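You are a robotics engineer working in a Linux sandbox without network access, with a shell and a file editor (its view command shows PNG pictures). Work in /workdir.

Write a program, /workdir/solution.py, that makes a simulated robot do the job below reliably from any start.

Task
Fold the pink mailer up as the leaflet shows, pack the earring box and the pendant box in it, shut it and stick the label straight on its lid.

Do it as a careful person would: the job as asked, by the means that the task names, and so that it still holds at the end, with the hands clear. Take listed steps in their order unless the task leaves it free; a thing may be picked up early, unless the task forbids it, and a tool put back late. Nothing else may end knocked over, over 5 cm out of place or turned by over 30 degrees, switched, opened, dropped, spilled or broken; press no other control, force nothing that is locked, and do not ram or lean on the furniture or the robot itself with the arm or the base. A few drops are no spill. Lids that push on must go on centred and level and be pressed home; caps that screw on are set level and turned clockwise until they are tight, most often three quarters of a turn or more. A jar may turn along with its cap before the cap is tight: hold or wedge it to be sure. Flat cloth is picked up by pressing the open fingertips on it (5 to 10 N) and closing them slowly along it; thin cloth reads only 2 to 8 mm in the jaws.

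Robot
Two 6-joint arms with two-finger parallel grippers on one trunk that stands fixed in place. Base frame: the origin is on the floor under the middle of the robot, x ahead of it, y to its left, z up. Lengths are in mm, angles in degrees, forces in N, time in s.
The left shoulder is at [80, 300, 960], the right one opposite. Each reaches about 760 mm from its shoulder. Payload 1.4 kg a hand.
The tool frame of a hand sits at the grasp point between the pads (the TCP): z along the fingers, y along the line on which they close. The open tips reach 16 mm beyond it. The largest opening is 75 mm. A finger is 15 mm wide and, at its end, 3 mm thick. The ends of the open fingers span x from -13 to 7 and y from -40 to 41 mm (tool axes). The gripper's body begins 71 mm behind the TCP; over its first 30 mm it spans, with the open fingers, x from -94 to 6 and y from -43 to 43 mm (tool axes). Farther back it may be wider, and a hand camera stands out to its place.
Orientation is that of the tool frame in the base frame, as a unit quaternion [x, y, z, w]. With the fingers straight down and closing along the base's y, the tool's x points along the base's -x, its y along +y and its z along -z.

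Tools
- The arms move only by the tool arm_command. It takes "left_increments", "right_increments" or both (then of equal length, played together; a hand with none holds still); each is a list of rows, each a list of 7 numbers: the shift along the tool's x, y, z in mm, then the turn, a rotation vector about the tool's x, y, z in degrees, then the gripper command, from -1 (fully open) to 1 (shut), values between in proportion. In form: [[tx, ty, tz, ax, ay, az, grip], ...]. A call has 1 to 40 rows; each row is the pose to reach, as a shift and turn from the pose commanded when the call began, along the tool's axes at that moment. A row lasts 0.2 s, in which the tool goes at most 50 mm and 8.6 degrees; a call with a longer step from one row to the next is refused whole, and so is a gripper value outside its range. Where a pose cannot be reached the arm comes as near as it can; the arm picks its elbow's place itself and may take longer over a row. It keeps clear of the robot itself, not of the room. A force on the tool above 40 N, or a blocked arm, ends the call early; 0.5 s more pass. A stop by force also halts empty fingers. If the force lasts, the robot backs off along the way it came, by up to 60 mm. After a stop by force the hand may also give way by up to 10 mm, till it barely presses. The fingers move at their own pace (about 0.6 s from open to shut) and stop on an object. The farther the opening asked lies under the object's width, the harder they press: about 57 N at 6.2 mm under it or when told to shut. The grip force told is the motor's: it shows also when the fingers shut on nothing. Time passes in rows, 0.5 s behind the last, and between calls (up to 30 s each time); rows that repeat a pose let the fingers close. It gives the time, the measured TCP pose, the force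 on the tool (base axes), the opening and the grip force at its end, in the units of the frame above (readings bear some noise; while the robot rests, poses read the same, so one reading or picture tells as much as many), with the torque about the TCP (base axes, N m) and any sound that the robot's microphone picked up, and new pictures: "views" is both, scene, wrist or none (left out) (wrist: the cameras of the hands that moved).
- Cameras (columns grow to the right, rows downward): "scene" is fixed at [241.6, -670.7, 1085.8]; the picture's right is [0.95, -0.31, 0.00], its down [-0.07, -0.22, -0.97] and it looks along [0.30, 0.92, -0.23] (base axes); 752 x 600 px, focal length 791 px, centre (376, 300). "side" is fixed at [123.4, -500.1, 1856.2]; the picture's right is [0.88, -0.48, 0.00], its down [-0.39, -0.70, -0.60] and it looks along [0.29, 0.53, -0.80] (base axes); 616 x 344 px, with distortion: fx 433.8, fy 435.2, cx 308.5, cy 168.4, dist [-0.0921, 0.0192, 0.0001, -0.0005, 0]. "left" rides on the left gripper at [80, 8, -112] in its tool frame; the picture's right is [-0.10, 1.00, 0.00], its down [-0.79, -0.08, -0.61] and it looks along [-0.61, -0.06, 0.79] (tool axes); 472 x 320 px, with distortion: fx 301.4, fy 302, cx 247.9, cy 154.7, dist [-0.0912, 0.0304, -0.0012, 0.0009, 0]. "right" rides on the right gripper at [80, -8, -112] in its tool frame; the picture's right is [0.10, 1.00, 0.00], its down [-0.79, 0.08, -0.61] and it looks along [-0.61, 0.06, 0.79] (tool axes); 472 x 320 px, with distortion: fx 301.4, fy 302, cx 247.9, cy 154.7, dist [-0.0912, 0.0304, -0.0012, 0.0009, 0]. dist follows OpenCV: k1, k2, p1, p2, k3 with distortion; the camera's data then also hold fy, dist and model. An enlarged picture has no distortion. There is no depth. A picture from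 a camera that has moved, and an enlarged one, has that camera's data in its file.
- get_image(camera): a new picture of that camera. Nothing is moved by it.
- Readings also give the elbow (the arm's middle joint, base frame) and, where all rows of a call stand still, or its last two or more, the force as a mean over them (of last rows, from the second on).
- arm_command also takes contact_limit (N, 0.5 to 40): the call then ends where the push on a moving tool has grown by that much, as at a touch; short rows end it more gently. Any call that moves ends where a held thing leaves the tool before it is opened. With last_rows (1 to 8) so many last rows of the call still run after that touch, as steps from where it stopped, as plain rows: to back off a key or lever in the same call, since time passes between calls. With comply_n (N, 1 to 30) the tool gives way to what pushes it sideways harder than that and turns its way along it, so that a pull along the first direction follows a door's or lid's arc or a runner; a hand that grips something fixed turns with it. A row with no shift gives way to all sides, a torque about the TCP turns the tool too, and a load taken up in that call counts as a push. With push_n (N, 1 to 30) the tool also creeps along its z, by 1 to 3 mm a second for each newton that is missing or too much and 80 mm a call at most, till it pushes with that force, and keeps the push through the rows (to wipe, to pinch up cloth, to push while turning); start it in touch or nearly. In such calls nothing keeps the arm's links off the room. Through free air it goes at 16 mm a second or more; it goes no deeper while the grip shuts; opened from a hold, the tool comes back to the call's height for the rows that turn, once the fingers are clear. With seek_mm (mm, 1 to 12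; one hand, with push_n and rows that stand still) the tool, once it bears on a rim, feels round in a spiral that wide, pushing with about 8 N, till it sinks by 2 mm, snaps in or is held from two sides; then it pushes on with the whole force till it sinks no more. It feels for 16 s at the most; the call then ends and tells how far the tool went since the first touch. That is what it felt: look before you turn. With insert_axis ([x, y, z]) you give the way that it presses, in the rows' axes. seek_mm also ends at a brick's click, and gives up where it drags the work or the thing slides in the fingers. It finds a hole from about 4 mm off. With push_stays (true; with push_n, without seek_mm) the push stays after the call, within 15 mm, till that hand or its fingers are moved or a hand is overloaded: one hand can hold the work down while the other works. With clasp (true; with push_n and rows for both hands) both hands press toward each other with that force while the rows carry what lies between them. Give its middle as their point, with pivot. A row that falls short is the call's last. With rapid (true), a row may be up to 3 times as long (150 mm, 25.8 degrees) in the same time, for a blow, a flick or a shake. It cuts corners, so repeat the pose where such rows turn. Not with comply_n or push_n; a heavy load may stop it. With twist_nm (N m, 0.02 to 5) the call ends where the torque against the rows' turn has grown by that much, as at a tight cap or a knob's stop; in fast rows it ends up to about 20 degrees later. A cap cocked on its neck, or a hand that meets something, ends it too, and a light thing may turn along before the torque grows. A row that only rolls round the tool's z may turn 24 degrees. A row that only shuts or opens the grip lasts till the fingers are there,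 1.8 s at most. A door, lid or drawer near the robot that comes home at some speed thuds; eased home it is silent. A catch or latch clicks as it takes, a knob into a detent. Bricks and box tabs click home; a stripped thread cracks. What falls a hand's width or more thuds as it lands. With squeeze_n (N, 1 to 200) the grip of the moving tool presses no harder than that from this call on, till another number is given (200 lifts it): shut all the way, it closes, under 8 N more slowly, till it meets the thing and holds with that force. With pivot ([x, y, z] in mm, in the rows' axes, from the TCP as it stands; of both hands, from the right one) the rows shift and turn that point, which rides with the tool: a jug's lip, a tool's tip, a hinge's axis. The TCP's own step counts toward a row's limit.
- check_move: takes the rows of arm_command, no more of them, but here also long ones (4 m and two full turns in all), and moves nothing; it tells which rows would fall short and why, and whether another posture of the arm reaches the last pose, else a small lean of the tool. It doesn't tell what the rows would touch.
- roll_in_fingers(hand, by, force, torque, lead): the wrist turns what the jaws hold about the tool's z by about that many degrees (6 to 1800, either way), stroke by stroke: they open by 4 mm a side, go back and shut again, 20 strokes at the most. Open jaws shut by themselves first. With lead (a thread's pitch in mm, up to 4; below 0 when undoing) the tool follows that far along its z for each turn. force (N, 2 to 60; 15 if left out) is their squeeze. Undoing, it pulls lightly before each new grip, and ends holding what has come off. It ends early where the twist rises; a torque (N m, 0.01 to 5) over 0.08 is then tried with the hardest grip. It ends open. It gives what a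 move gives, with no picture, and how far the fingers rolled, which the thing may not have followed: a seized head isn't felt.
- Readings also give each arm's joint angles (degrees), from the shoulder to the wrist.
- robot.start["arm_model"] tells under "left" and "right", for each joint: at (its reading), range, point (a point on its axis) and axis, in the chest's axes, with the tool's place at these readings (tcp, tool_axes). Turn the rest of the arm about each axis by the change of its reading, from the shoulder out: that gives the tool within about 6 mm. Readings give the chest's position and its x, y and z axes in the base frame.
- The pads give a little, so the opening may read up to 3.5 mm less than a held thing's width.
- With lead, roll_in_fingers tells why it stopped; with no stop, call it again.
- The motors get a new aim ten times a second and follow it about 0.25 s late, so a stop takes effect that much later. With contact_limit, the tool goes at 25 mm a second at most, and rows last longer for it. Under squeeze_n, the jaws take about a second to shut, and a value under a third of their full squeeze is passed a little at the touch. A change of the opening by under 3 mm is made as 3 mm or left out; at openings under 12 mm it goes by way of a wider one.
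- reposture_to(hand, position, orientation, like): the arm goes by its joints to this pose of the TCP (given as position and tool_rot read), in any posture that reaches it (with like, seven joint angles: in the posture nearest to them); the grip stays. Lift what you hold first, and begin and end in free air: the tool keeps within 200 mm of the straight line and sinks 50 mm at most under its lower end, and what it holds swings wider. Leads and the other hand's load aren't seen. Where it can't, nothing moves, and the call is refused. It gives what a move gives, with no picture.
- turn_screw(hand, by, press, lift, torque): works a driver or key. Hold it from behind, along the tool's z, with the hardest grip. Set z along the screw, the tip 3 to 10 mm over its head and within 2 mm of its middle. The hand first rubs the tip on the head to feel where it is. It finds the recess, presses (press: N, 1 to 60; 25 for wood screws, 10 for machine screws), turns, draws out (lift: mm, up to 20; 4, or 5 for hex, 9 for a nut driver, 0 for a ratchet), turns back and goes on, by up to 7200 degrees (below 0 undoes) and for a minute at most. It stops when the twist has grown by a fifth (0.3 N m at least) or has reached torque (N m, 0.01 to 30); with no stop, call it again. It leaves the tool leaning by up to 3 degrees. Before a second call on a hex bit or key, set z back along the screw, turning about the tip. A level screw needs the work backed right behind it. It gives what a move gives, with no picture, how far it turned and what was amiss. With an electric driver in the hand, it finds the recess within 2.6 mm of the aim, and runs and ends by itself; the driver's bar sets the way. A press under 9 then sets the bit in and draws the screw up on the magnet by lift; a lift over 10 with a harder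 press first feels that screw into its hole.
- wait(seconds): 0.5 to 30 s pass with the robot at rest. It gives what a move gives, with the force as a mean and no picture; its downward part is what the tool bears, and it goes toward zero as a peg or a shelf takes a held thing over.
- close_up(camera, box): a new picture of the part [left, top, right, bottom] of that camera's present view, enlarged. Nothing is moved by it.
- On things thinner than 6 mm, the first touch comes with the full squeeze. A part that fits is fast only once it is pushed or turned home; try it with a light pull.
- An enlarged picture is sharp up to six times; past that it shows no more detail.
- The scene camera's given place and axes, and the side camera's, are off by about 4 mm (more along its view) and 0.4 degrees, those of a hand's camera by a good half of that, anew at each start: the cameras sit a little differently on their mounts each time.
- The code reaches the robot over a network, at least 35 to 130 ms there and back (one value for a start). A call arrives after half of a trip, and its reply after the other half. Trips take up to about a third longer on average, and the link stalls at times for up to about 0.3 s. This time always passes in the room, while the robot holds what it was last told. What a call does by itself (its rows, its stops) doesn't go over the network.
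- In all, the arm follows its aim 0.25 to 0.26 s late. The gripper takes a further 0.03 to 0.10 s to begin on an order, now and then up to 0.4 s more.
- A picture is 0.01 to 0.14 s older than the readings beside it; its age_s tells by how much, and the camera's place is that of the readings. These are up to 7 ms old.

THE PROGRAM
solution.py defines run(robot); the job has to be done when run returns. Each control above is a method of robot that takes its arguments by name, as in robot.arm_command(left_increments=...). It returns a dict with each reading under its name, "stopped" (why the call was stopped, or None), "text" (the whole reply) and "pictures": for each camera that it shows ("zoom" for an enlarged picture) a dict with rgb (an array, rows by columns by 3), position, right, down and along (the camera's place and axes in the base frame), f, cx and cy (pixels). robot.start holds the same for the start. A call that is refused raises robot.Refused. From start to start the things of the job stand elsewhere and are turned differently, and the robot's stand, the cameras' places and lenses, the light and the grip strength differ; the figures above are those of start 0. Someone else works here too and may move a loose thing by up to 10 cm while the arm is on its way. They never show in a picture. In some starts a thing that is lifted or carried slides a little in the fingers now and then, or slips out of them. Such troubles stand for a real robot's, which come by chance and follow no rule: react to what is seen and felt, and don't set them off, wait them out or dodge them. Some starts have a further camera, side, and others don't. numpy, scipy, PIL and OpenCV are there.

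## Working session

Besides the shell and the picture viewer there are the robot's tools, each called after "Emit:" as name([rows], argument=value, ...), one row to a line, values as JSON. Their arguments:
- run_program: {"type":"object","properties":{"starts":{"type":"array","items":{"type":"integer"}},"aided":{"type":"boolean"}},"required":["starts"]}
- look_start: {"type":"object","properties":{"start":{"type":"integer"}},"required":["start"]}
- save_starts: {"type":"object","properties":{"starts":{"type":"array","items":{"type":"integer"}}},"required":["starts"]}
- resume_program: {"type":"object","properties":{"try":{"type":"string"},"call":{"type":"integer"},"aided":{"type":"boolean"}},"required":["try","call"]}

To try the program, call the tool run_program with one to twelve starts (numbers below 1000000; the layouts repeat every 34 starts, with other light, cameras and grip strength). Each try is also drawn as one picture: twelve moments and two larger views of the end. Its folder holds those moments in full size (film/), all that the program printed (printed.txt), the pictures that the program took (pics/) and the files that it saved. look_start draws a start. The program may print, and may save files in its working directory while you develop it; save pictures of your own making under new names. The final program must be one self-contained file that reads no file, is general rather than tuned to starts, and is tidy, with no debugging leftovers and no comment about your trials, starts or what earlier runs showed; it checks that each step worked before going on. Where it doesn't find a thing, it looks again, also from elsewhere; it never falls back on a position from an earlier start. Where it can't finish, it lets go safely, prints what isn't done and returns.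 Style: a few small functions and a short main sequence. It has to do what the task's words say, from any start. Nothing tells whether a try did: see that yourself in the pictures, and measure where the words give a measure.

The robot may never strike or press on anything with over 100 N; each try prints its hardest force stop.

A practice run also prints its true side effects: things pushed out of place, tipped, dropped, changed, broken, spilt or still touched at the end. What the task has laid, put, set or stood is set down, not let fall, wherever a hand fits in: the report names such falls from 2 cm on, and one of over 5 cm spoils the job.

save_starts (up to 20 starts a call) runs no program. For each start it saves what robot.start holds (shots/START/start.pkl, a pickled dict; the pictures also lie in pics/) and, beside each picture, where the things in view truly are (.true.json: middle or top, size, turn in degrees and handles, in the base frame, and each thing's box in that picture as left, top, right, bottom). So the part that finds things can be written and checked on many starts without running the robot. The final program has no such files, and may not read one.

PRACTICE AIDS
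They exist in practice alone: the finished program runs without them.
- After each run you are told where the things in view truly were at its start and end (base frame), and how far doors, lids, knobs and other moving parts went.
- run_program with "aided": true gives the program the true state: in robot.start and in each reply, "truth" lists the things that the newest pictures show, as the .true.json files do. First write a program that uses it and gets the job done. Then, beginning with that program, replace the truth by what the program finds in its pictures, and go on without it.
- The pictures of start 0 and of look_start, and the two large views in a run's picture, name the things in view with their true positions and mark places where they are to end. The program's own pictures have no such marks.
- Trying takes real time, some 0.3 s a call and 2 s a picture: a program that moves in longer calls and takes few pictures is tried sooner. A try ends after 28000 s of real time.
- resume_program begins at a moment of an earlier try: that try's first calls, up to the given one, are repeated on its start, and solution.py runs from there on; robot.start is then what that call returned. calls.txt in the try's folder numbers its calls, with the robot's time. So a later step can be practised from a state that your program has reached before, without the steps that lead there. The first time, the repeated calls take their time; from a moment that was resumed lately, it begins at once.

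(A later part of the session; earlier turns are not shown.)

Emit:
run_program(starts=[245,246,247,248,249,250,251,252,253,254,255,266], aided=true)

```text
start 245: the program ran to its end; ended at 1017 s after 386 calls; force stops 0; side effects: none; picture: runs/117_start245/film.png
truly, at the start (base frame, mm): pink mailer middle [464.0, -86.0, 741.0], turned 37.0 degrees; earring box middle [398.0, 224.0, 749.0], turned -177.0 degrees; pink mailer inside top [461.0, -83.0, 742.0], turned 37.0 degrees; pendant box middle [685.0, 240.0, 749.0], turned -10.0 degrees; label middle [545.0, -273.0, 802.0], turned -64.0 degrees; pink mailer tuck flap middle [321.0, 100.0, 741.0], turned to -0.0 degrees (shut 90.0, open 0.0); white clay slug middle [435.0, -485.0, 747.0], turned -90.0 degrees; pink mailer lid middle [367.0, 40.0, 741.0], turned to -0.0 degrees (shut 90.0, open 0.0); black clay slug middle [435.0, -420.0, 747.0], turned -90.0 degrees; pink mailer left lid wing middle [292.0, -16.0, 741.0], turned to 0.0 degrees (shut 90.0, open 0.0); pink mailer right lid wing middle [441.0, 98.0, 741.0], turned to 0.0 degrees (shut 90.0, open 0.0); pink clay slug middle [505.0, -490.0, 747.0], turned -90.0 degrees; pink mailer back wall middle [415.0, -22.0, 741.0], turned to -0.0 degrees (shut 90.0, open 0.0); purple clay slug middle [505.0, -425.0, 747.0], turned -90.0 degrees; pink mailer left back ear middle [336.0, -85.0, 741.0], turned to 0.0 degrees (shut 90.0, open 0.0); pink mailer right back ear middle [496.0, 37.0, 741.0], turned to 0.0 degrees (shut 90.0, open 0.0)
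truly, at the end (base frame, mm): pink mailer middle [436.0, -14.0, 741.0], turned -78.0 degrees; earring box middle [428.0, 22.0, 751.0], turned 102.0 degrees; pink mailer inside top [440.0, -13.0, 742.0], turned -78.0 degrees; pendant box middle [440.0, -42.0, 751.0], turned -79.0 degrees; label middle [442.0, -36.0, 798.0], turned -78.0 degrees; pink mailer left wall top middle [420.0, 63.0, 799.0], turned to 88.5 degrees (shut 90.0, open 0.0); pink mailer right wall top middle [453.0, -91.0, 799.0], turned to 89.1 degrees (shut 90.0, open 0.0); pink mailer right front ear middle [425.0, -97.0, 769.0], turned to 89.4 degrees (shut 90.0, open 0.0); pink mailer left outer wall middle [419.0, 65.0, 770.0], turned to 89.5 degrees (shut 90.0, open 0.0); pink mailer left front ear middle [391.0, 57.0, 769.0], turned to 89.4 degrees (shut 90.0, open 0.0); pink mailer left inner wall middle [420.0, 60.0, 771.0], turned to 90.8 degrees (shut 90.0, open 0.0); daisy clay bead middle [435.0, 370.0, 748.0], turned -90.0 degrees; pink mailer left lid wing middle [421.0, 56.0, 775.0], turned to 91.2 degrees (shut 90.0, open 0.0); pink mailer left back ear middle [447.0, 69.0, 768.0], turned to 89.5 degrees (shut 90.0, open 0.0); pink mailer right outer wall middle [453.0, -93.0, 770.0], turned to 89.5 degrees (shut 90.0, open 0.0); pink mailer right lid wing middle [452.0, -85.0, 775.0], turned to 89.7 degrees (shut 90.0, open 0.0)
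truly, parts that move: pink mailer tuck flap turns from 90 (shut) to 0 (open) degrees: -0 at the start, -0.1 to 125.4 on the way, 88.3 at the end; pink mailer lid turns from 90 (shut) to 0 (open) degrees: -0 at the start, -37.5 to 91.3 on the way, 91.3 at the end; pink mailer left lid wing turns from 90 (shut) to 0 (open) degrees: 0 at the start, 0 to 172.1 on the way, 91.2 at the end; pink mailer right lid wing turns from 90 (shut) to 0 (open) degrees: 0 at the start, 0 to 172.1 on the way, 89.7 at the end; pink mailer back wall turns from 90 (shut) to 0 (open) degrees: -0 at the start, -0.8 to 91.3 on the way, 91.1 at the end; pink mailer left back ear turns from 90 (shut) to 0 (open) degrees: 0 at the start, -1.5 to 172 on the way, 89.5 at the end; pink mailer right back ear turns from 90 (shut) to 0 (open) degrees: 0 at the start, 0 to 172 on the way, 89.5 at the end; pink mailer left inner wall turns from 90 (shut) to 0 (open) degrees: -0 at the start, -0 to 103.8 on the way, 90.8 at the end
386 DONE

start 246: the program ran to its end; ended at 951 s after 372 calls; force stops 0; side effects: none; picture: runs/117_start246/film.png
truly, at the start (base frame, mm): pink mailer middle [508.0, 132.0, 741.0], turned -155.0 degrees; earring box middle [479.0, 405.0, 749.0], turned 82.0 degrees; pink mailer inside top [509.0, 128.0, 742.0], turned -155.0 degrees; pendant box middle [368.0, 385.0, 749.0], turned -69.0 degrees; label middle [323.0, -62.0, 802.0], turned -106.0 degrees; daisy clay bead middle [385.0, 470.0, 748.0], turned -90.0 degrees; label stand middle [325.0, -62.0, 771.0], turned -106.0 degrees; white clay bead middle [455.0, 470.0, 745.0], turned -90.0 degrees; brass spacer bead middle [385.0, 530.0, 744.0], turned -90.0 degrees; pink mailer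 right inner wall middle [353.0, 58.0, 741.0], turned to -0.0 degrees (shut 90.0, open 0.0); pink clay bead middle [455.0, 530.0, 746.0], turned -90.0 degrees; pink mailer right wall top middle [380.0, 71.0, 741.0], turned to -0.0 degrees (shut 90.0, open 0.0); teal clay bead middle [525.0, 470.0, 745.0], turned -90.0 degrees; pink mailer right outer wall middle [408.0, 85.0, 741.0], turned to -0.0 degrees (shut 90.0, open 0.0); pen finial middle [375.0, 600.0, 747.0], turned -90.0 degrees; pink mailer right back ear middle [451.0, 18.0, 741.0], turned to 0.0 degrees (shut 90.0, open 0.0)
truly, at the end (base frame, mm): pink mailer middle [403.0, 85.0, 741.0], turned -78.0 degrees; earring box middle [393.0, 121.0, 751.0], turned 11.0 degrees; pink mailer inside top [407.0, 86.0, 742.0], turned -78.0 degrees; label middle [410.0, 61.0, 798.0], turned -78.0 degrees; label stand middle [325.0, -62.0, 771.0], turned -106.0 degrees; pink mailer left wall top middle [387.0, 162.0, 799.0], turned to 88.2 degrees (shut 90.0, open 0.0); pink mailer right wall top middle [419.0, 8.0, 799.0], turned to 87.9 degrees (shut 90.0, open 0.0); pink mailer left outer wall middle [387.0, 165.0, 770.0], turned to 89.5 degrees (shut 90.0, open 0.0); pink mailer left front ear middle [359.0, 156.0, 769.0], turned to 89.4 degrees (shut 90.0, open 0.0); pink mailer right front ear middle [390.0, 2.0, 769.0], turned to 89.4 degrees (shut 90.0, open 0.0); pink mailer left inner wall middle [388.0, 160.0, 771.0], turned to 91.0 degrees (shut 90.0, open 0.0); pink mailer left lid wing middle [389.0, 156.0, 775.0], turned to 90.5 degrees (shut 90.0, open 0.0); daisy clay bead middle [385.0, 470.0, 748.0], turned -90.0 degrees; pink mailer left back ear middle [415.0, 168.0, 768.0], turned to 89.5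 degrees (shut 90.0, open 0.0); pink mailer right outer wall middle [419.0, 6.0, 770.0], turned to 89.5 degrees (shut 90.0, open 0.0); pink mailer right lid wing middle [418.0, 14.0, 775.0], turned to 89.0 degrees (shut 90.0, open 0.0)
truly, parts that move: pink mailer right inner wall turns from 90 (shut) to 0 (open) degrees: -0 at the start, -0 to 105.2 on the way, 91.4 at the end; pink mailer right wall top turns from 90 (shut) to 0 (open) degrees: -0 at the start, -0 to 100.7 on the way, 87.9 at the end; pink mailer right outer wall turns from 90 (shut) to 0 (open) degrees: -0 at the start, -0 to 89.7 on the way, 89.5 at the end; pink mailer right back ear turns from 90 (shut) to 0 (open) degrees: 0 at the start, 0 to 172 on the way, 89.5 at the end; pink mailer right front ear turns from 90 (shut) to 0 (open) degrees: -0 at the start, -78.6 to 172.1 on the way, 89.4 at the end; pink mailer front wall turns from 90 (shut) to 0 (open) degrees: 0 at the start, 0 to 165.6 on the way, 89.3 at the end; pink mailer left front ear turns from 90 (shut) to 0 (open) degrees: -0 at the start, -78.6 to 172.1 on the way, 89.4 at the end; pink mailer right lid wing turns from 90 (shut) to 0 (open) degrees: 0 at the start, 0 to 172 on the way, 89 at the end
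372 DONE

start 247: the program ran to its end; ended at 962 s after 372 calls; force stops 0; side effects: none; picture: runs/117_start247/film.png
truly, at the start (base frame, mm): pink mailer middle [398.0, 17.0, 741.0], turned -76.0 degrees; earring box middle [448.0, 272.0, 749.0], turned 8.0 degrees; pink mailer inside top [402.0, 18.0, 742.0], turned -76.0 degrees; pendant box middle [369.0, 354.0, 749.0], turned 118.0 degrees; label middle [578.0, -218.0, 802.0], turned -81.0 degrees; black clay slug middle [435.0, -420.0, 747.0], turned -90.0 degrees; white clay slug middle [435.0, -485.0, 747.0], turned -90.0 degrees; pink mailer left inner wall middle [355.0, 183.0, 741.0], turned to -0.0 degrees (shut 90.0, open 0.0); pink mailer left wall top middle [363.0, 154.0, 741.0], turned to -0.0 degrees (shut 90.0, open 0.0); pink mailer left front ear middle [297.0, 95.0, 741.0], turned to -0.0 degrees (shut 90.0, open 0.0); pink mailer left outer wall middle [370.0, 123.0, 741.0], turned to -0.0 degrees (shut 90.0, open 0.0); purple clay slug middle [505.0, -425.0, 747.0], turned -90.0 degrees; pink clay slug middle [505.0, -490.0, 747.0], turned -90.0 degrees; pink mailer left back ear middle [449.0, 134.0, 741.0], turned to 0.0 degrees (shut 90.0, open 0.0); pink mailer front wall middle [321.0, -3.0, 741.0], turned to 0.0 degrees (shut 90.0, open 0.0); daisy clay bead middle [435.0, 370.0, 748.0], turned -90.0 degrees
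truly, at the end (base frame, mm): pink mailer middle [397.0, 25.0, 741.0], turned -96.0 degrees; earring box middle [403.0, 63.0, 751.0], turned -97.0 degrees; pink mailer inside top [401.0, 25.0, 742.0], turned -96.0 degrees; pendant box middle [394.0, -2.0, 751.0], turned 82.0 degrees; label middle [398.0, 3.0, 798.0], turned -95.0 degrees; pink mailer right wall top middle [389.0, -53.0, 799.0], turned to 88.2 degrees (shut 90.0, open 0.0); pink mailer left wall top middle [405.0, 104.0, 799.0], turned to 87.8 degrees (shut 90.0, open 0.0); pink mailer left front ear middle [376.0, 107.0, 769.0], turned to 89.4 degrees (shut 90.0, open 0.0); pink mailer right front ear middle [360.0, -50.0, 769.0], turned to 89.4 degrees (shut 90.0, open 0.0); daisy clay bead middle [435.0, 370.0, 748.0], turned -90.0 degrees; pink mailer right outer wall middle [388.0, -55.0, 770.0], turned to 89.5 degrees (shut 90.0, open 0.0); pink mailer right inner wall middle [389.0, -50.0, 771.0], turned to 91.1 degrees (shut 90.0, open 0.0); pink mailer right lid wing middle [389.0, -46.0, 775.0], turned to 90.8 degrees (shut 90.0, open 0.0); pink mailer left outer wall middle [405.0, 106.0, 770.0], turned to 89.5 degrees (shut 90.0, open 0.0); pink mailer left lid wing middle [405.0, 98.0, 775.0], turned to 89.0 degrees (shut 90.0, open 0.0); pink mailer left inner wall middle [405.0, 101.0, 771.0], turned to 91.5 degrees (shut 90.0, open 0.0)
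truly, parts that move: pink mailer left inner wall turns from 90 (shut) to 0 (open) degrees: -0 at the start, -0 to 104.5 on the way, 91.5 at the end; pink mailer left wall top turns from 90 (shut) to 0 (open) degrees: -0 at the start, -0.1 to 100.6 on the way, 87.8 at the end; pink mailer left front ear turns from 90 (shut) to 0 (open) degrees: -0 at the start, -79.6 to 172.1 on the way, 89.4 at the end; pink mailer left outer wall turns from 90 (shut) to 0 (open) degrees: -0 at the start, -2.1 to 90.4 on the way, 89.5 at the end; pink mailer left back ear turns from 90 (shut) to 0 (open) degrees: 0 at the start, -2.1 to 172 on the way, 89.5 at the end; pink mailer front wall turns from 90 (shut) to 0 (open) degrees: 0 at the start, 0 to 164.3 on the way, 89.3 at the end; pink mailer right wall top turns from 90 (shut) to 0 (open) degrees: -0 at the start, -0 to 100.5 on the way, 88.2 at the end; pink mailer right inner wall turns from 90 (shut) to 0 (open) degrees: -0 at the start, -0 to 104.4 on the way, 91.1 at the end
372 DONE

start 248: the program ran to its end; ended at 1098 s after 416 calls; force stops 0; side effects: none; picture: runs/117_start248/film.png
truly, at the start (base frame, mm): pink mailer middle [488.0, -50.0, 741.0], turned 144.0 degrees; earring box middle [450.0, 231.0, 749.0], turned 81.0 degrees; pink mailer inside top [485.0, -54.0, 742.0], turned 144.0 degrees; pendant box middle [584.0, 174.0, 749.0], turned -149.0 degrees; label middle [454.0, -340.0, 802.0], turned -111.0 degrees; pink mailer lid middle [394.0, -179.0, 741.0], turned to -0.0 degrees (shut 90.0, open 0.0); pink mailer right lid wing middle [318.0, -125.0, 741.0], turned to 0.0 degrees (shut 90.0, open 0.0); pink mailer tuck flap middle [350.0, -240.0, 741.0], turned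 to -0.0 degrees (shut 90.0, open 0.0); brass spacer bead middle [425.0, 540.0, 744.0], turned -90.0 degrees; pen finial middle [425.0, 450.0, 747.0], turned -90.0 degrees; pink mailer back wall middle [441.0, -115.0, 741.0], turned to -0.0 degrees (shut 90.0, open 0.0); pink mailer right back ear middle [360.0, -55.0, 741.0], turned to 0.0 degrees (shut 90.0, open 0.0); pink mailer left lid wing middle [470.0, -235.0, 741.0], turned to 0.0 degrees (shut 90.0, open 0.0); brass spacer bead middle [435.0, 380.0, 744.0], turned -90.0 degrees; pink mailer left back ear middle [523.0, -173.0, 741.0], turned to 0.0 degrees (shut 90.0, open 0.0); label stand middle [456.0, -340.0, 771.0], turned -111.0 degrees
truly, at the end (base frame, mm): pink mailer middle [401.0, 21.0, 741.0], turned -99.0 degrees; earring box middle [406.0, 58.0, 751.0], turned -9.0 degrees; pink mailer inside top [405.0, 21.0, 742.0], turned -99.0 degrees; pendant box middle [395.0, -9.0, 751.0], turned -103.0 degrees; label middle [399.0, -2.0, 798.0], turned -100.0 degrees; daisy clay bead middle [435.0, 320.0, 748.0], turned -90.0 degrees; pink mailer right wall top middle [390.0, -57.0, 799.0], turned to 89.5 degrees (shut 90.0, open 0.0); pink mailer left wall top middle [413.0, 99.0, 799.0], turned to 87.8 degrees (shut 90.0, open 0.0); pink mailer left front ear middle [384.0, 103.0, 769.0], turned to 89.4 degrees (shut 90.0, open 0.0); pink mailer right front ear middle [361.0, -52.0, 769.0], turned to 89.4 degrees (shut 90.0, open 0.0); pink mailer right outer wall middle [389.0, -59.0, 770.0], turned to 89.5 degrees (shut 90.0, open 0.0); pink mailer right inner wall middle [390.0, -54.0, 771.0], turned to 89.8 degrees (shut 90.0, open 0.0); pink mailer right lid wing middle [391.0, -50.0,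 775.0], turned to 90.8 degrees (shut 90.0, open 0.0); pink mailer left outer wall middle [413.0, 101.0, 770.0], turned to 89.5 degrees (shut 90.0, open 0.0); brass spacer bead middle [435.0, 380.0, 744.0], turned -90.0 degrees; pink mailer left lid wing middle [412.0, 93.0, 775.0], turned to 89.0 degrees (shut 90.0, open 0.0)
truly, parts that move: pink mailer lid turns from 90 (shut) to 0 (open) degrees: -0 at the start, -34.3 to 91.5 on the way, 91.5 at the end; pink mailer right lid wing turns from 90 (shut) to 0 (open) degrees: 0 at the start, 0 to 172 on the way, 90.8 at the end; pink mailer tuck flap turns from 90 (shut) to 0 (open) degrees: -0 at the start, -0.6 to 125.6 on the way, 88.1 at the end; pink mailer back wall turns from 90 (shut) to 0 (open) degrees: -0 at the start, -0.6 to 91.7 on the way, 90.9 at the end; pink mailer right back ear turns from 90 (shut) to 0 (open) degrees: 0 at the start, 0 to 172 on the way, 89.5 at the end; pink mailer left lid wing turns from 90 (shut) to 0 (open) degrees: 0 at the start, 0 to 172.1 on the way, 89 at the end; pink mailer left back ear turns from 90 (shut) to 0 (open) degrees: 0 at the start, 0 to 172 on the way, 89.5 at the end; pink mailer right front ear turns from 90 (shut) to 0 (open) degrees: -0 at the start, -77.3 to 172.1 on the way, 89.4 at the end
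416 DONE

start 249: the program crashed; ended at 607 s after 242 calls; force stops 0; side effects: none; picture: runs/117_start249/film.png
truly, at the start (base frame, mm): pink mailer middle [320.0, 170.0, 741.0], turned -108.0 degrees; earring box middle [328.0, 339.0, 751.0], turned 101.0 degrees; pink mailer inside top [324.0, 169.0, 742.0], turned -108.0 degrees; pendant box middle [524.0, 206.0, 751.0], turned 105.0 degrees; label middle [464.0, -223.0, 802.0], turned -109.0 degrees; pink mailer right inner wall middle [268.0, 6.0, 741.0], turned to -0.0 degrees (shut 90.0, open 0.0); pink mailer right wall top middle [277.0, 36.0, 741.0], turned to -0.0 degrees (shut 90.0, open 0.0); pink mailer right outer wall middle [287.0, 65.0, 741.0], turned to -0.0 degrees (shut 90.0, open 0.0); pink mailer left outer wall middle [353.0, 275.0, 741.0], turned to -0.0 degrees (shut 90.0, open 0.0); pink mailer left front ear middle [276.0, 290.0, 741.0], turned to -0.0 degrees (shut 90.0, open 0.0); pink mailer front wall middle [244.0, 194.0, 741.0], turned to 0.0 degrees (shut 90.0, open 0.0); pink mailer left wall top middle [363.0, 305.0, 741.0], turned to -0.0 degrees (shut 90.0, open 0.0); pink mailer right back ear middle [364.0, 51.0, 741.0], turned to 0.0 degrees (shut 90.0, open 0.0); pink mailer right front ear middle [215.0, 98.0, 741.0], turned to -0.0 degrees (shut 90.0, open 0.0); pink mailer left inner wall middle [372.0, 334.0, 741.0], turned to -0.0 degrees (shut 90.0, open 0.0); pink mailer left back ear middle [425.0, 242.0, 741.0], turned to 0.0 degrees (shut 90.0, open 0.0)
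truly, at the end (base frame, mm): pink mailer middle [377.0, 78.0, 768.0], turned -130.0 degrees; earring box middle [536.0, 339.0, 749.0], turned 58.0 degrees; pink mailer inside top [379.0, 75.0, 767.0], turned -130.0 degrees; pendant box middle [601.0, 284.0, 749.0], turned 110.0 degrees; label middle [464.0, -223.0, 802.0], turned -109.0 degrees; pink mailer right inner wall middle [265.0, -54.0, 769.0], turned to -0.0 degrees (shut 90.0, open 0.0); daisy clay bead middle [335.0, 420.0, 748.0], turned -90.0 degrees; pink mailer right wall top middle [285.0, -30.0, 769.0], turned to 0.1 degrees (shut 90.0, open 0.0); pink mailer right outer wall middle [305.0, -6.0, 769.0], turned to 0.4 degrees (shut 90.0, open 0.0); pink mailer right back ear middle [379.0, -28.0, 763.0], turned to 89.9 degrees (shut 90.0, open 0.0); pink mailer right front ear middle [318.0, 24.0, 808.0], turned to 90.1 degrees (shut 90.0, open 0.0); white clay bead middle [405.0, 420.0, 745.0], turned -90.0 degrees; pink mailer right lid wing middle [431.0, -93.0, 741.0], turned to 0.7 degrees (shut 90.0, open 0.0); label stand middle [466.0, -224.0, 771.0], turned -109.0 degrees; brass spacer bead middle [335.0, 480.0, 744.0], turned -90.0 degrees; pink mailer left front ear middle [420.0, 143.0, 808.0], turned to 91.2 degrees (shut 90.0, open 0.0)
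truly, parts that move: pink mailer right inner wall turns from 90 (shut) to 0 (open) degrees: -0 at the start, -0 to -0 on the way, -0 at the end; pink mailer right wall top turns from 90 (shut) to 0 (open) degrees: -0 at the start, -0 to 0.1 on the way, 0.1 at the end; pink mailer right outer wall turns from 90 (shut) to 0 (open) degrees: -0 at the start, -1.9 to 4.8 on the way, 0.4 at the end; pink mailer left outer wall turns from 90 (shut) to 0 (open) degrees: -0 at the start, -0.6 to 7.8 on the way, 0.7 at the end; pink mailer left front ear turns from 90 (shut) to 0 (open) degrees: -0 at the start, -78.4 to 172.1 on the way, 91.2 at the end; pink mailer front wall turns from 90 (shut) to 0 (open) degrees: 0 at the start, 0 to 163.9 on the way, 89 at the end; pink mailer left wall top turns from 90 (shut) to 0 (open) degrees: -0 at the start, -0.4 to 13.4 on the way, -0.4 at the end; pink mailer right back ear turns from 90 (shut) to 0 (open) degrees: 0 at the start, -0.1 to 172 on the way, 89.9 at the end
242 err [ 1.5 -8.1 -0.9]   
Traceback (most recent call last):
  File "solution.py", line 1624, in run
    CHECK[robot.n]=dict(state(job),step=k);WHY.clear();job.insist(steps[k].name,job.do,steps[k:])
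                                                       ~~~~~~~~~~^^^^^^^^^^^^^^^^^^^^^^^^^^^^^^^^
  File "solution.py", line 1508, in insist
    return action(*arguments)
  File "solution.py", line 1377, in do
    self.make_room(steps)
    ~~~~~~~~~~~~~~^^^^^^^
  File "solution.py", line 1345, in make_room
    routes = Routes(self.body, self.room, self.mailer)
  File "solution.py", line 1190, in __init__
    self.handle, node = np.nonzero(strains < 0.8)
    ^^^^^^^^^^^^^^^^^
ValueError: not enough values to unpack (expected 2, got 1)

start 250: the program ran to its end; ended at 1071 s after 404 calls; force stops 0; side effects: none; picture: runs/117_start250/film.png
truly, at the start (base frame, mm): pink mailer middle [510.0, -37.0, 741.0], turned 47.0 degrees; earring box middle [449.0, 307.0, 749.0], turned 57.0 degrees; pink mailer inside top [507.0, -34.0, 742.0], turned 47.0 degrees; pendant box middle [620.0, 282.0, 749.0], turned -176.0 degrees; label middle [596.0, -252.0, 802.0], turned -85.0 degrees; pink mailer left back ear middle [385.0, -58.0, 741.0], turned to 0.0 degrees (shut 90.0, open 0.0); pink mailer left inner wall middle [394.0, -163.0, 741.0], turned to -0.0 degrees (shut 90.0, open 0.0); pink mailer left wall top middle [415.0, -141.0, 741.0], turned to -0.0 degrees (shut 90.0, open 0.0); pink mailer left lid wing middle [329.0, 3.0, 741.0], turned to 0.0 degrees (shut 90.0, open 0.0); pen finial middle [425.0, 500.0, 747.0], turned -90.0 degrees; brass spacer bead middle [425.0, 590.0, 744.0], turned -90.0 degrees; pink mailer left outer wall middle [436.0, -118.0, 741.0], turned to -0.0 degrees (shut 90.0, open 0.0); brass spacer bead middle [435.0, 430.0, 744.0], turned -90.0 degrees; pink mailer back wall middle [452.0, 18.0, 741.0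], turned to -0.0 degrees (shut 90.0, open 0.0); pink mailer left front ear middle [500.0, -164.0, 741.0], turned to -0.0 degrees (shut 90.0, open 0.0); pink mailer lid middle [394.0, 71.0, 741.0], turned to -0.0 degrees (shut 90.0, open 0.0)
truly, at the end (base frame, mm): pink mailer middle [384.0, 10.0, 741.0], turned -95.0 degrees; earring box middle [389.0, 47.0, 751.0], turned 83.0 degrees; pink mailer inside top [388.0, 10.0, 742.0], turned -95.0 degrees; pendant box middle [382.0, -23.0, 751.0], turned -99.0 degrees; label middle [384.0, -15.0, 798.0], turned -95.0 degrees; pink mailer right wall top middle [376.0, -68.0, 799.0], turned to 89.7 degrees (shut 90.0, open 0.0); pink mailer left wall top middle [391.0, 89.0, 799.0], turned to 89.5 degrees (shut 90.0, open 0.0); pink mailer left front ear middle [362.0, 91.0, 769.0], turned to 89.4 degrees (shut 90.0, open 0.0); pink mailer right front ear middle [347.0, -65.0, 769.0], turned to 89.4 degrees (shut 90.0, open 0.0); pink mailer right outer wall middle [376.0, -70.0, 770.0], turned to 89.5 degrees (shut 90.0, open 0.0); pink mailer left outer wall middle [391.0, 91.0, 770.0], turned to 89.5 degrees (shut 90.0, open 0.0); pink mailer right inner wall middle [376.0, -65.0, 771.0], turned to 89.5 degrees (shut 90.0, open 0.0); pink mailer right lid wing middle [377.0, -62.0, 775.0], turned to 90.8 degrees (shut 90.0, open 0.0); pink mailer left lid wing middle [391.0, 83.0, 775.0], turned to 89.0 degrees (shut 90.0, open 0.0); pink mailer left inner wall middle [391.0, 86.0, 771.0], turned to 89.7 degrees (shut 90.0, open 0.0); pink mailer right back ear middle [404.0, -71.0, 768.0], turned to 89.5 degrees (shut 90.0, open 0.0)
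truly, parts that move: pink mailer left back ear turns from 90 (shut) to 0 (open) degrees: 0 at the start, -0.1 to 172 on the way, 89.5 at the end; pink mailer left inner wall turns from 90 (shut) to 0 (open) degrees: -0 at the start, -0 to 104.3 on the way, 89.7 at the end; pink mailer left wall top turns from 90 (shut) to 0 (open) degrees: -0 at the start, -0 to 102.2 on the way, 89.5 at the end; pink mailer left lid wing turns from 90 (shut) to 0 (open) degrees: 0 at the start, 0 to 172.1 on the way, 89 at the end; pink mailer left outer wall turns from 90 (shut) to 0 (open) degrees: -0 at the start, -0.2 to 90.1 on the way, 89.5 at the end; pink mailer back wall turns from 90 (shut) to 0 (open) degrees: -0 at the start, -1 to 92.2 on the way, 91 at the end; pink mailer left front ear turns from 90 (shut) to 0 (open) degrees: -0 at the start, -78.3 to 172.1 on the way, 89.4 at the end; pink mailer lid turns from 90 (shut) to 0 (open) degrees: -0 at the start, -34.7 to 91.4 on the way, 91.4 at the end
404 DONE

start 251: the program ran to its end; ended at 949 s after 364 calls; force stops 0; side effects: none; picture: runs/117_start251/film.png
truly, at the start (base frame, mm): pink mailer middle [394.0, -25.0, 741.0], turned -111.0 degrees; earring box middle [460.0, 312.0, 749.0], turned 126.0 degrees; pink mailer inside top [397.0, -27.0, 742.0], turned -111.0 degrees; pendant box middle [605.0, 249.0, 749.0], turned -171.0 degrees; label middle [367.0, -281.0, 802.0], turned -91.0 degrees; pen finial middle [375.0, 500.0, 747.0], turned -90.0 degrees; brass spacer bead middle [385.0, 430.0, 744.0], turned -90.0 degrees; pink mailer right front ear middle [284.0, -91.0, 741.0], turned to -0.0 degrees (shut 90.0, open 0.0); daisy clay bead middle [385.0, 370.0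, 748.0], turned -90.0 degrees; brass spacer bead middle [375.0, 590.0, 744.0], turned -90.0 degrees; pink mailer right outer wall middle [354.0, -128.0, 741.0], turned to -0.0 degrees (shut 90.0, open 0.0); pink mailer right wall top middle [343.0, -157.0, 741.0], turned to -0.0 degrees (shut 90.0, open 0.0); pink mailer front wall middle [319.0, 3.0, 741.0], turned to 0.0 degrees (shut 90.0, open 0.0); pink mailer right inner wall middle [332.0, -186.0, 741.0], turned to -0.0 degrees (shut 90.0, open 0.0); pink clay bead middle [455.0, 430.0, 746.0], turned -90.0 degrees; white clay bead middle [455.0, 370.0, 745.0], turned -90.0 degrees
truly, at the end (base frame, mm): pink mailer middle [409.0, 55.0, 741.0], turned -81.0 degrees; earring box middle [404.0, 93.0, 751.0], turned -171.0 degrees; pink mailer inside top [413.0, 55.0, 742.0], turned -81.0 degrees; pendant box middle [411.0, 26.0, 751.0], turned -85.0 degrees; label middle [413.0, 30.0, 798.0], turned -81.0 degrees; label stand middle [369.0, -281.0, 771.0], turned -91.0 degrees; daisy clay bead middle [385.0, 370.0, 748.0], turned -90.0 degrees; pink mailer left wall top middle [397.0, 133.0, 799.0], turned to 88.4 degrees (shut 90.0, open 0.0); pink mailer right wall top middle [421.0, -23.0, 799.0], turned to 88.4 degrees (shut 90.0, open 0.0); brass spacer bead middle [385.0, 430.0, 744.0], turned -90.0 degrees; white clay bead middle [455.0, 370.0, 745.0], turned -90.0 degrees; pink mailer right front ear middle [393.0, -27.0, 769.0], turned to 89.4 degrees (shut 90.0, open 0.0); pink mailer left front ear middle [368.0, 128.0, 769.0], turned to 89.4 degrees (shut 90.0, open 0.0); pink mailer left outer wall middle [397.0, 135.0, 770.0], turned to 89.5 degrees (shut 90.0, open 0.0); pink mailer left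 inner wall middle [397.0, 130.0, 771.0], turned to 90.9 degrees (shut 90.0, open 0.0); pink mailer left lid wing middle [398.0, 126.0, 775.0], turned to 91.3 degrees (shut 90.0, open 0.0)
truly, parts that move: pink mailer right front ear turns from 90 (shut) to 0 (open) degrees: -0 at the start, -77.6 to 172.1 on the way, 89.4 at the end; pink mailer right outer wall turns from 90 (shut) to 0 (open) degrees: -0 at the start, -0.3 to 89.7 on the way, 89.5 at the end; pink mailer right wall top turns from 90 (shut) to 0 (open) degrees: -0 at the start, -0 to 100.5 on the way, 88.4 at the end; pink mailer front wall turns from 90 (shut) to 0 (open) degrees: 0 at the start, 0 to 163.6 on the way, 89.4 at the end; pink mailer right inner wall turns from 90 (shut) to 0 (open) degrees: -0 at the start, -0 to 105 on the way, 90.9 at the end; pink mailer left wall top turns from 90 (shut) to 0 (open) degrees: -0 at the start, -0 to 100.5 on the way, 88.4 at the end; pink mailer left inner wall turns from 90 (shut) to 0 (open) degrees: -0 at the start, -0 to 104.4 on the way, 90.9 at the end; pink mailer right back ear turns from 90 (shut) to 0 (open) degrees: 0 at the start, -1.6 to 172 on the way, 89.5 at the end
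364 DONE

start 252: the program ran to its end; ended at 1068 s after 401 calls; force stops 0; side effects: none; picture: runs/117_start252/film.png
truly, at the start (base frame, mm): pink mailer middle [488.0, -34.0, 741.0], turned -51.0 degrees; earring box middle [376.0, 245.0, 749.0], turned 154.0 degrees; pink mailer inside top [491.0, -32.0, 742.0], turned -51.0 degrees; pendant box middle [479.0, 231.0, 749.0], turned 94.0 degrees; label middle [584.0, -318.0, 802.0], turned -128.0 degrees; pink mailer left inner wall middle [379.0, 99.0, 741.0], turned to -0.0 degrees (shut 90.0, open 0.0); pink mailer left wall top middle [398.0, 75.0, 741.0], turned to -0.0 degrees (shut 90.0, open 0.0); pink mailer front wall middle [427.0, -85.0, 741.0], turned to 0.0 degrees (shut 90.0, open 0.0); pink mailer left front ear middle [364.0, -6.0, 741.0], turned to -0.0 degrees (shut 90.0, open 0.0); pink mailer left outer wall middle [418.0, 51.0, 741.0], turned to -0.0 degrees (shut 90.0, open 0.0); pink mailer left back ear middle [485.0, 93.0, 741.0], turned to 0.0 degrees (shut 90.0, open 0.0); daisy clay bead middle [435.0, 320.0, 748.0], turned -90.0 degrees; pink mailer right front ear middle [492.0, -162.0, 741.0], turned to -0.0 degrees (shut 90.0, open 0.0); pink mailer left lid wing middle [552.0, 140.0, 741.0], turned to 0.0 degrees (shut 90.0, open 0.0); white clay bead middle [505.0, 320.0, 745.0], turned -90.0 degrees; brass spacer bead middle [435.0, 380.0, 744.0], turned -90.0 degrees
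truly, at the end (base frame, mm): pink mailer middle [404.0, -18.0, 741.0], turned -95.0 degrees; earring box middle [407.0, 20.0, 751.0], turned -95.0 degrees; pink mailer inside top [408.0, -19.0, 742.0], turned -95.0 degrees; pendant box middle [406.0, -50.0, 751.0], turned 84.0 degrees; label middle [408.0, -40.0, 798.0], turned -94.0 degrees; pink mailer right wall top middle [398.0, -97.0, 799.0], turned to 89.1 degrees (shut 90.0, open 0.0); pink mailer left wall top middle [411.0, 60.0, 799.0], turned to 88.3 degrees (shut 90.0, open 0.0); daisy clay bead middle [435.0, 320.0, 748.0], turned -90.0 degrees; pink mailer left front ear middle [382.0, 62.0, 769.0], turned to 89.4 degrees (shut 90.0, open 0.0); pink mailer right front ear middle [369.0, -94.0, 769.0], turned to 89.4 degrees (shut 90.0, open 0.0); pink mailer right outer wall middle [397.0, -99.0, 770.0], turned to 89.5 degrees (shut 90.0, open 0.0); pink mailer left outer wall middle [411.0, 62.0, 770.0], turned to 89.5 degrees (shut 90.0, open 0.0); pink mailer right lid wing middle [398.0, -91.0, 775.0], turned to 89.3 degrees (shut 90.0, open 0.0); pink mailer right inner wall middle [398.0, -94.0, 771.0], turned to 90.2 degrees (shut 90.0, open 0.0); pink mailer left lid wing middle [410.0, 54.0, 775.0], turned to 89.0 degrees (shut 90.0, open 0.0); pink mailer left inner wall middle [410.0, 57.0, 771.0], turned to 91.0 degrees (shut 90.0, open 0.0)
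truly, parts that move: pink mailer left inner wall turns from 90 (shut) to 0 (open) degrees: -0 at the start, -0 to 104.8 on the way, 91 at the end; pink mailer left wall top turns from 90 (shut) to 0 (open) degrees: -0 at the start, -0 to 100.4 on the way, 88.3 at the end; pink mailer front wall turns from 90 (shut) to 0 (open) degrees: 0 at the start, 0 to 164 on the way, 89.4 at the end; pink mailer left front ear turns from 90 (shut) to 0 (open) degrees: -0 at the start, -78.6 to 172.1 on the way, 89.4 at the end; pink mailer left outer wall turns from 90 (shut) to 0 (open) degrees: -0 at the start, -0.1 to 90.4 on the way, 89.5 at the end; pink mailer left back ear turns from 90 (shut) to 0 (open) degrees: 0 at the start, -0.4 to 172 on the way, 89.5 at the end; pink mailer right front ear turns from 90 (shut) to 0 (open) degrees: -0 at the start, -78.6 to 172.1 on the way, 89.4 at the end; pink mailer left lid wing turns from 90 (shut) to 0 (open) degrees: 0 at the start, -1.1 to 172 on the way, 89 at the end
401 DONE

start 253: the program ran to its end; ended at 1169 s after 456 calls; force stops 0; side effects: none; picture: runs/117_start253/film.png
truly, at the start (base frame, mm): pink mailer middle [452.0, 169.0, 741.0], turned -106.0 degrees; earring box middle [316.0, 375.0, 749.0], turned 5.0 degrees; pink mailer inside top [456.0, 168.0, 742.0], turned -106.0 degrees; pendant box middle [411.0, 347.0, 750.0], turned 61.0 degrees; label middle [505.0, -232.0, 802.0], turned -98.0 degrees; pink mailer right inner wall middle [406.0, 3.0, 741.0], turned to 0.0 degrees (shut 90.0, open 0.0); pink mailer right front ear middle [350.0, 93.0, 741.0], turned to 0.0 degrees (shut 90.0, open 0.0); pink mailer right wall top middle [415.0, 32.0, 741.0],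 turned to 0.0 degrees (shut 90.0, open 0.0); pink mailer right outer wall middle [423.0, 63.0, 741.0], turned to -0.0 degrees (shut 90.0, open 0.0); pink mailer left front ear middle [404.0, 286.0, 741.0], turned to -0.0 degrees (shut 90.0, open 0.0); pink mailer front wall middle [376.0, 190.0, 741.0], turned to 0.0 degrees (shut 90.0, open 0.0); daisy clay bead middle [385.0, 420.0, 748.0], turned -90.0 degrees; pink mailer right back ear middle [501.0, 51.0, 741.0], turned to 0.0 degrees (shut 90.0, open 0.0); pink mailer left outer wall middle [482.0, 275.0, 741.0], turned to -0.0 degrees (shut 90.0, open 0.0); pink mailer left wall top middle [490.0, 305.0, 741.0], turned to 0.0 degrees (shut 90.0, open 0.0); white clay bead middle [455.0, 420.0, 745.0], turned -90.0 degrees
truly, at the end (base frame, mm): pink mailer middle [546.0, 134.0, 741.0], turned -50.0 degrees; earring box middle [502.0, 150.0, 751.0], turned -51.0 degrees; pink mailer inside top [549.0, 136.0, 742.0], turned -50.0 degrees; pendant box middle [555.0, 104.0, 751.0], turned 129.0 degrees; label middle [505.0, -232.0, 802.0], turned -98.0 degrees; pink mailer right front ear middle [575.0, 55.0, 768.0], turned to 89.5 degrees (shut 90.0, open 0.0); pink mailer right lid wing middle [590.0, 76.0, 811.0], turned to 91.2 degrees (shut 90.0, open 0.0); pink mailer front wall middle [507.0, 101.0, 770.0], turned to 90.5 degrees (shut 90.0, open 0.0); pink mailer right inner wall middle [595.0, 75.0, 771.0], turned to 91.2 degrees (shut 90.0, open 0.0); pink mailer right outer wall middle [598.0, 71.0, 770.0], turned to 89.5 degrees (shut 90.0, open 0.0); pink mailer tuck flap middle [510.0, 104.0, 837.0], turned to 86.6 degrees (shut 90.0, open 0.0); pink mailer right back ear middle [618.0, 91.0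, 768.0], turned to 89.5 degrees (shut 90.0, open 0.0); pink mailer lid middle [554.0, 140.0, 828.0], turned to 53.9 degrees (shut 90.0, open 0.0); pink mailer back wall middle [585.0, 166.0, 770.0], turned to 90.6 degrees (shut 90.0, open 0.0); pink mailer left front ear middle [474.0, 176.0, 768.0], turned to 89.7 degrees (shut 90.0, open 0.0); pink mailer left lid wing middle [498.0, 187.0, 811.0], turned to 90.9 degrees (shut 90.0, open 0.0)
truly, parts that move: pink mailer right inner wall turns from 90 (shut) to 0 (open) degrees: 0 at the start, 0 to 106.3 on the way, 91.2 at the end; pink mailer right front ear turns from 90 (shut) to 0 (open) degrees: 0 at the start, -76.8 to 172.1 on the way, 89.5 at the end; pink mailer right wall top turns from 90 (shut) to 0 (open) degrees: 0 at the start, 0 to 100.3 on the way, 88.1 at the end; pink mailer right outer wall turns from 90 (shut) to 0 (open) degrees: -0 at the start, -2 to 89.7 on the way, 89.5 at the end; pink mailer left front ear turns from 90 (shut) to 0 (open) degrees: -0 at the start, -76.8 to 172.1 on the way, 89.7 at the end; pink mailer front wall turns from 90 (shut) to 0 (open) degrees: 0 at the start, 0 to 163.3 on the way, 90.5 at the end; pink mailer right back ear turns from 90 (shut) to 0 (open) degrees: 0 at the start, -1.8 to 172 on the way, 89.5 at the end; pink mailer left outer wall turns from 90 (shut) to 0 (open) degrees: -0 at the start, -0 to 90.3 on the way, 89.6 at the end
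456 GAVE UP shut the lid

start 254: the program ran to its end; ended at 704 s after 287 calls; force stops 0; side effects: none; picture: runs/117_start254/film.png
truly, at the start (base frame, mm): pink mailer middle [325.0, -59.0, 741.0], turned -91.0 degrees; earring box middle [264.0, 232.0, 749.0], turned -43.0 degrees; pink mailer inside top [329.0, -59.0, 742.0], turned -91.0 degrees; pendant box middle [484.0, 196.0, 749.0], turned -83.0 degrees; label middle [462.0, -241.0, 802.0], turned -122.0 degrees; pink mailer front wall middle [246.0, -58.0, 741.0], turned to 0.0 degrees (shut 90.0, open 0.0); pink mailer right front ear middle [246.0, -158.0, 741.0], turned to -0.0 degrees (shut 90.0, open 0.0); pink mailer left inner wall middle [328.0, 113.0, 741.0], turned to -0.0 degrees (shut 90.0, open 0.0); pink mailer left wall top middle [327.0, 82.0, 741.0], turned to -0.0 degrees (shut 90.0, open 0.0); pink mailer right outer wall middle [324.0, -169.0, 741.0], turned to -0.0 degrees (shut 90.0, open 0.0); pink mailer left outer wall middle [327.0, 51.0, 741.0], turned to -0.0 degrees (shut 90.0, open 0.0); pink mailer right wall top middle [323.0, -200.0, 741.0], turned to -0.0 degrees (shut 90.0, open 0.0); pink mailer left front ear middle [248.0, 43.0, 741.0], turned to -0.0 degrees (shut 90.0, open 0.0); pink mailer right inner wall middle [323.0, -231.0, 741.0], turned to -0.0 degrees (shut 90.0, open 0.0); pink mailer right back ear middle [402.0, -161.0, 741.0], turned to 0.0 degrees (shut 90.0, open 0.0); pink mailer back wall middle [405.0, -60.0, 741.0], turned to -0.0 degrees (shut 90.0, open 0.0)
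truly, at the end (base frame, mm): pink mailer middle [379.0, 58.0, 768.0], turned -137.0 degrees; earring box middle [308.0, 329.0, 749.0], turned 148.0 degrees; pink mailer inside top [381.0, 55.0, 767.0], turned -137.0 degrees; pendant box middle [524.0, 323.0, 749.0], turned -90.0 degrees; label middle [462.0, -241.0, 802.0], turned -122.0 degrees; daisy clay bead middle [335.0, 370.0, 748.0], turned -90.0 degrees; pink mailer right inner wall middle [254.0, -61.0, 770.0], turned to 0.6 degrees (shut 90.0, open 0.0); pink mailer right wall top middle [276.0, -39.0, 769.0], turned to 0.6 degrees (shut 90.0, open 0.0); white clay bead middle [405.0, 370.0, 745.0], turned -90.0 degrees; pink mailer right back ear middle [369.0, -47.0, 763.0], turned to 88.2 degrees (shut 90.0, open 0.0); pink mailer right lid wing middle [415.0, -117.0, 742.0], turned to 1.2 degrees (shut 90.0, open 0.0); pink mailer right outer wall middle [299.0, -18.0, 769.0], turned to 0.5 degrees (shut 90.0, open 0.0); pink mailer right front ear middle [315.0, 11.0, 808.0], turned to 89.0 degrees (shut 90.0, open 0.0); label stand middle [463.0, -242.0, 771.0], turned -122.0 degrees; pink clay bead middle [405.0, 430.0, 746.0], turned -90.0 degrees; teal clay bead middle [475.0, 370.0, 745.0], turned -90.0 degrees
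truly, parts that move: pink mailer front wall turns from 90 (shut) to 0 (open) degrees: 0 at the start, 0 to 163.4 on the way, 88.9 at the end; pink mailer right front ear turns from 90 (shut) to 0 (open) degrees: -0 at the start, -77.2 to 172.1 on the way, 89 at the end; pink mailer left inner wall turns from 90 (shut) to 0 (open) degrees: -0 at the start, -0.1 to 0.1 on the way, -0.1 at the end; pink mailer left wall top turns from 90 (shut) to 0 (open) degrees: -0 at the start, -0 to 0.1 on the way, -0 at the end; pink mailer right outer wall turns from 90 (shut) to 0 (open) degrees: -0 at the start, -0 to 7.5 on the way, 0.5 at the end; pink mailer left outer wall turns from 90 (shut) to 0 (open) degrees: -0 at the start, -0 to 0.5 on the way, 0.2 at the end; pink mailer right wall top turns from 90 (shut) to 0 (open) degrees: -0 at the start, -0 to 0.9 on the way, 0.6 at the end; pink mailer left front ear turns from 90 (shut) to 0 (open) degrees: -0 at the start, -77.2 to 172.1 on the way, 91 at the end
287 GAVE UP stand the back wall up and roll a side wall

start 255: the program ran to its end; ended at 1051 s after 397 calls; force stops 0; side effects: none; picture: runs/117_start255/film.png
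truly, at the start (base frame, mm): pink mailer middle [463.0, -6.0, 741.0], turned -114.0 degrees; earring box middle [377.0, 197.0, 749.0], turned 133.0 degrees; pink mailer inside top [467.0, -8.0, 742.0], turned -114.0 degrees; pendant box middle [655.0, 124.0, 749.0], turned 138.0 degrees; label middle [551.0, -367.0, 802.0], turned -62.0 degrees; pink mailer right inner wall middle [392.0, -163.0, 741.0], turned to -0.0 degrees (shut 90.0, open 0.0); pink mailer right wall top middle [405.0, -135.0, 741.0], turned to -0.0 degrees (shut 90.0, open 0.0); pink mailer right outer wall middle [418.0, -107.0, 741.0], turned to -0.0 degrees (shut 90.0, open 0.0); pink mailer left front ear middle [434.0, 118.0, 741.0], turned to -0.0 degrees (shut 90.0, open 0.0); pink mailer right front ear middle [350.0, -66.0, 741.0], turned to -0.0 degrees (shut 90.0, open 0.0); daisy clay bead middle [435.0, 270.0, 748.0], turned -90.0 degrees; pink mailer right back ear middle [493.0, -130.0, 741.0], turned to 0.0 degrees (shut 90.0, open 0.0); pink mailer front wall middle [391.0, 27.0, 741.0], turned to 0.0 degrees (shut 90.0, open 0.0); pink mailer left outer wall middle [509.0, 94.0, 741.0], turned to -0.0 degrees (shut 90.0, open 0.0); pink mailer left wall top middle [522.0, 122.0, 741.0], turned to -0.0 degrees (shut 90.0, open 0.0); white clay bead middle [505.0, 270.0, 745.0], turned -90.0 degrees
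truly, at the end (base frame, mm): pink mailer middle [418.0, -50.0, 741.0], turned -78.0 degrees; earring box middle [412.0, -12.0, 751.0], turned -168.0 degrees; pink mailer inside top [422.0, -49.0, 742.0], turned -78.0 degrees; pendant box middle [425.0, -78.0, 751.0], turned 98.0 degrees; label middle [418.0, -71.0, 799.0], turned -78.0 degrees; daisy clay bead middle [435.0, 270.0, 748.0], turned -90.0 degrees; pink mailer left wall top middle [402.0, 27.0, 799.0], turned to 89.1 degrees (shut 90.0, open 0.0); pink mailer right wall top middle [434.0, -127.0, 799.0], turned to 89.4 degrees (shut 90.0, open 0.0); pink mailer right front ear middle [405.0, -133.0, 769.0], turned to 89.4 degrees (shut 90.0, open 0.0); pink mailer left outer wall middle [401.0, 29.0, 770.0], turned to 89.5 degrees (shut 90.0, open 0.0); pink mailer left inner wall middle [402.0, 24.0, 771.0], turned to 90.1 degrees (shut 90.0, open 0.0); pink mailer left lid wing middle [403.0, 21.0, 775.0], turned to 90.6 degrees (shut 90.0, open 0.0); pink mailer left back ear middle [430.0, 33.0, 768.0], turned to 89.5 degrees (shut 90.0, open 0.0); pink mailer right outer wall middle [434.0, -129.0, 770.0], turned to 89.5 degrees (shut 90.0, open 0.0); brass spacer bead middle [435.0, 330.0, 744.0], turned -90.0 degrees; pink mailer right lid wing middle [433.0, -121.0, 775.0], turned to 89.0 degrees (shut 90.0, open 0.0)
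truly, parts that move: pink mailer right inner wall turns from 90 (shut) to 0 (open) degrees: -0 at the start, -0 to 103.2 on the way, 89.8 at the end; pink mailer right wall top turns from 90 (shut) to 0 (open) degrees: -0 at the start, -0 to 102.6 on the way, 89.4 at the end; pink mailer right outer wall turns from 90 (shut) to 0 (open) degrees: -0 at the start, -0.1 to 90.3 on the way, 89.5 at the end; pink mailer left front ear turns from 90 (shut) to 0 (open) degrees: -0 at the start, -75.8 to 172.1 on the way, 89.4 at the end; pink mailer right front ear turns from 90 (shut) to 0 (open) degrees: -0 at the start, -75.8 to 172.1 on the way, 89.4 at the end; pink mailer right back ear turns from 90 (shut) to 0 (open) degrees: 0 at the start, 0 to 172 on the way, 89.5 at the end; pink mailer front wall turns from 90 (shut) to 0 (open) degrees: 0 at the start, 0 to 163 on the way, 89.4 at the end; pink mailer left outer wall turns from 90 (shut) to 0 (open) degrees: -0 at the start, -1.9 to 90.4 on the way, 89.5 at the end
397 DONE

start 266: the program ran to its end; ended at 1008 s after 388 calls; force stops 0; side effects: none; picture: runs/117_start266/film.png
truly, at the start (base frame, mm): pink mailer middle [392.0, -101.0, 741.0], turned -83.0 degrees; earring box middle [623.0, 63.0, 749.0], turned 89.0 degrees; pink mailer inside top [396.0, -101.0, 742.0], turned -83.0 degrees; pendant box middle [550.0, 187.0, 749.0], turned 33.0 degrees; label middle [464.0, -368.0, 802.0], turned -80.0 degrees; pink mailer right outer wall middle [405.0, -210.0, 741.0], turned to -0.0 degrees (shut 90.0, open 0.0); pink mailer right front ear middle [326.0, -210.0, 741.0], turned to -0.0 degrees (shut 90.0, open 0.0); pink mailer right wall top middle [409.0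, -241.0, 741.0], turned to -0.0 degrees (shut 90.0, open 0.0); pink mailer left inner wall middle [372.0, 70.0, 741.0], turned to -0.0 degrees (shut 90.0, open 0.0); pink mailer right inner wall middle [413.0, -272.0, 741.0], turned to -0.0 degrees (shut 90.0, open 0.0); pink mailer left wall top middle [376.0, 39.0, 741.0], turned to -0.0 degrees (shut 90.0, open 0.0); pink mailer front wall middle [313.0, -111.0, 741.0], turned to 0.0 degrees (shut 90.0, open 0.0); pink mailer right back ear middle [482.0, -192.0, 741.0], turned to 0.0 degrees (shut 90.0, open 0.0); pink mailer left front ear middle [303.0, -10.0, 741.0], turned to -0.0 degrees (shut 90.0, open 0.0); pink mailer left outer wall middle [379.0, 8.0, 741.0], turned to -0.0 degrees (shut 90.0, open 0.0); pink mailer back wall middle [472.0, -92.0, 741.0], turned to -0.0 degrees (shut 90.0, open 0.0)
truly, at the end (base frame, mm): pink mailer middle [399.0, -86.0, 741.0], turned -81.0 degrees; earring box middle [391.0, -47.0, 751.0], turned 102.0 degrees; pink mailer inside top [403.0, -85.0, 742.0], turned -81.0 degrees; pendant box middle [402.0, -117.0, 751.0], turned 94.0 degrees; label middle [402.0, -108.0, 800.0], turned -81.0 degrees; daisy clay bead middle [385.0, 270.0, 748.0], turned -90.0 degrees; pink mailer left wall top middle [387.0, -8.0, 799.0], turned to 88.7 degrees (shut 90.0, open 0.0); label stand middle [466.0, -367.0, 771.0], turned -80.0 degrees; pink mailer right wall top middle [410.0, -164.0, 799.0], turned to 87.8 degrees (shut 90.0, open 0.0); pink mailer left front ear middle [358.0, -12.0, 769.0], turned to 89.4 degrees (shut 90.0, open 0.0); pink mailer right front ear middle [382.0, -168.0, 769.0], turned to 89.4 degrees (shut 90.0, open 0.0); pink mailer left outer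 wall middle [387.0, -6.0, 770.0], turned to 89.5 degrees (shut 90.0, open 0.0); pink mailer left lid wing middle [387.0, -15.0, 777.0], turned to 90.8 degrees (shut 90.0, open 0.0); pink mailer left inner wall middle [387.0, -11.0, 771.0], turned to 90.6 degrees (shut 90.0, open 0.0); pink mailer right outer wall middle [411.0, -166.0, 770.0], turned to 89.5 degrees (shut 90.0, open 0.0); pink mailer right lid wing middle [409.0, -158.0, 777.0], turned to 89.0 degrees (shut 90.0, open 0.0)
truly, parts that move: pink mailer right outer wall turns from 90 (shut) to 0 (open) degrees: -0 at the start, -0 to 90.3 on the way, 89.5 at the end; pink mailer right front ear turns from 90 (shut) to 0 (open) degrees: -0 at the start, -78 to 172.1 on the way, 89.4 at the end; pink mailer right wall top turns from 90 (shut) to 0 (open) degrees: -0 at the start, -0 to 100.4 on the way, 87.8 at the end; pink mailer left inner wall turns from 90 (shut) to 0 (open) degrees: -0 at the start, -1 to 101.8 on the way, 90.6 at the end; pink mailer right inner wall turns from 90 (shut) to 0 (open) degrees: -0 at the start, -0 to 102.5 on the way, 91.5 at the end; pink mailer left wall top turns from 90 (shut) to 0 (open) degrees: -0 at the start, -1.2 to 103.4 on the way, 88.7 at the end; pink mailer front wall turns from 90 (shut) to 0 (open) degrees: 0 at the start, 0 to 163.8 on the way, 89.4 at the end; pink mailer right back ear turns from 90 (shut) to 0 (open) degrees: 0 at the start, 0 to 172 on the way, 89.5 at the end
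388 DONE
```

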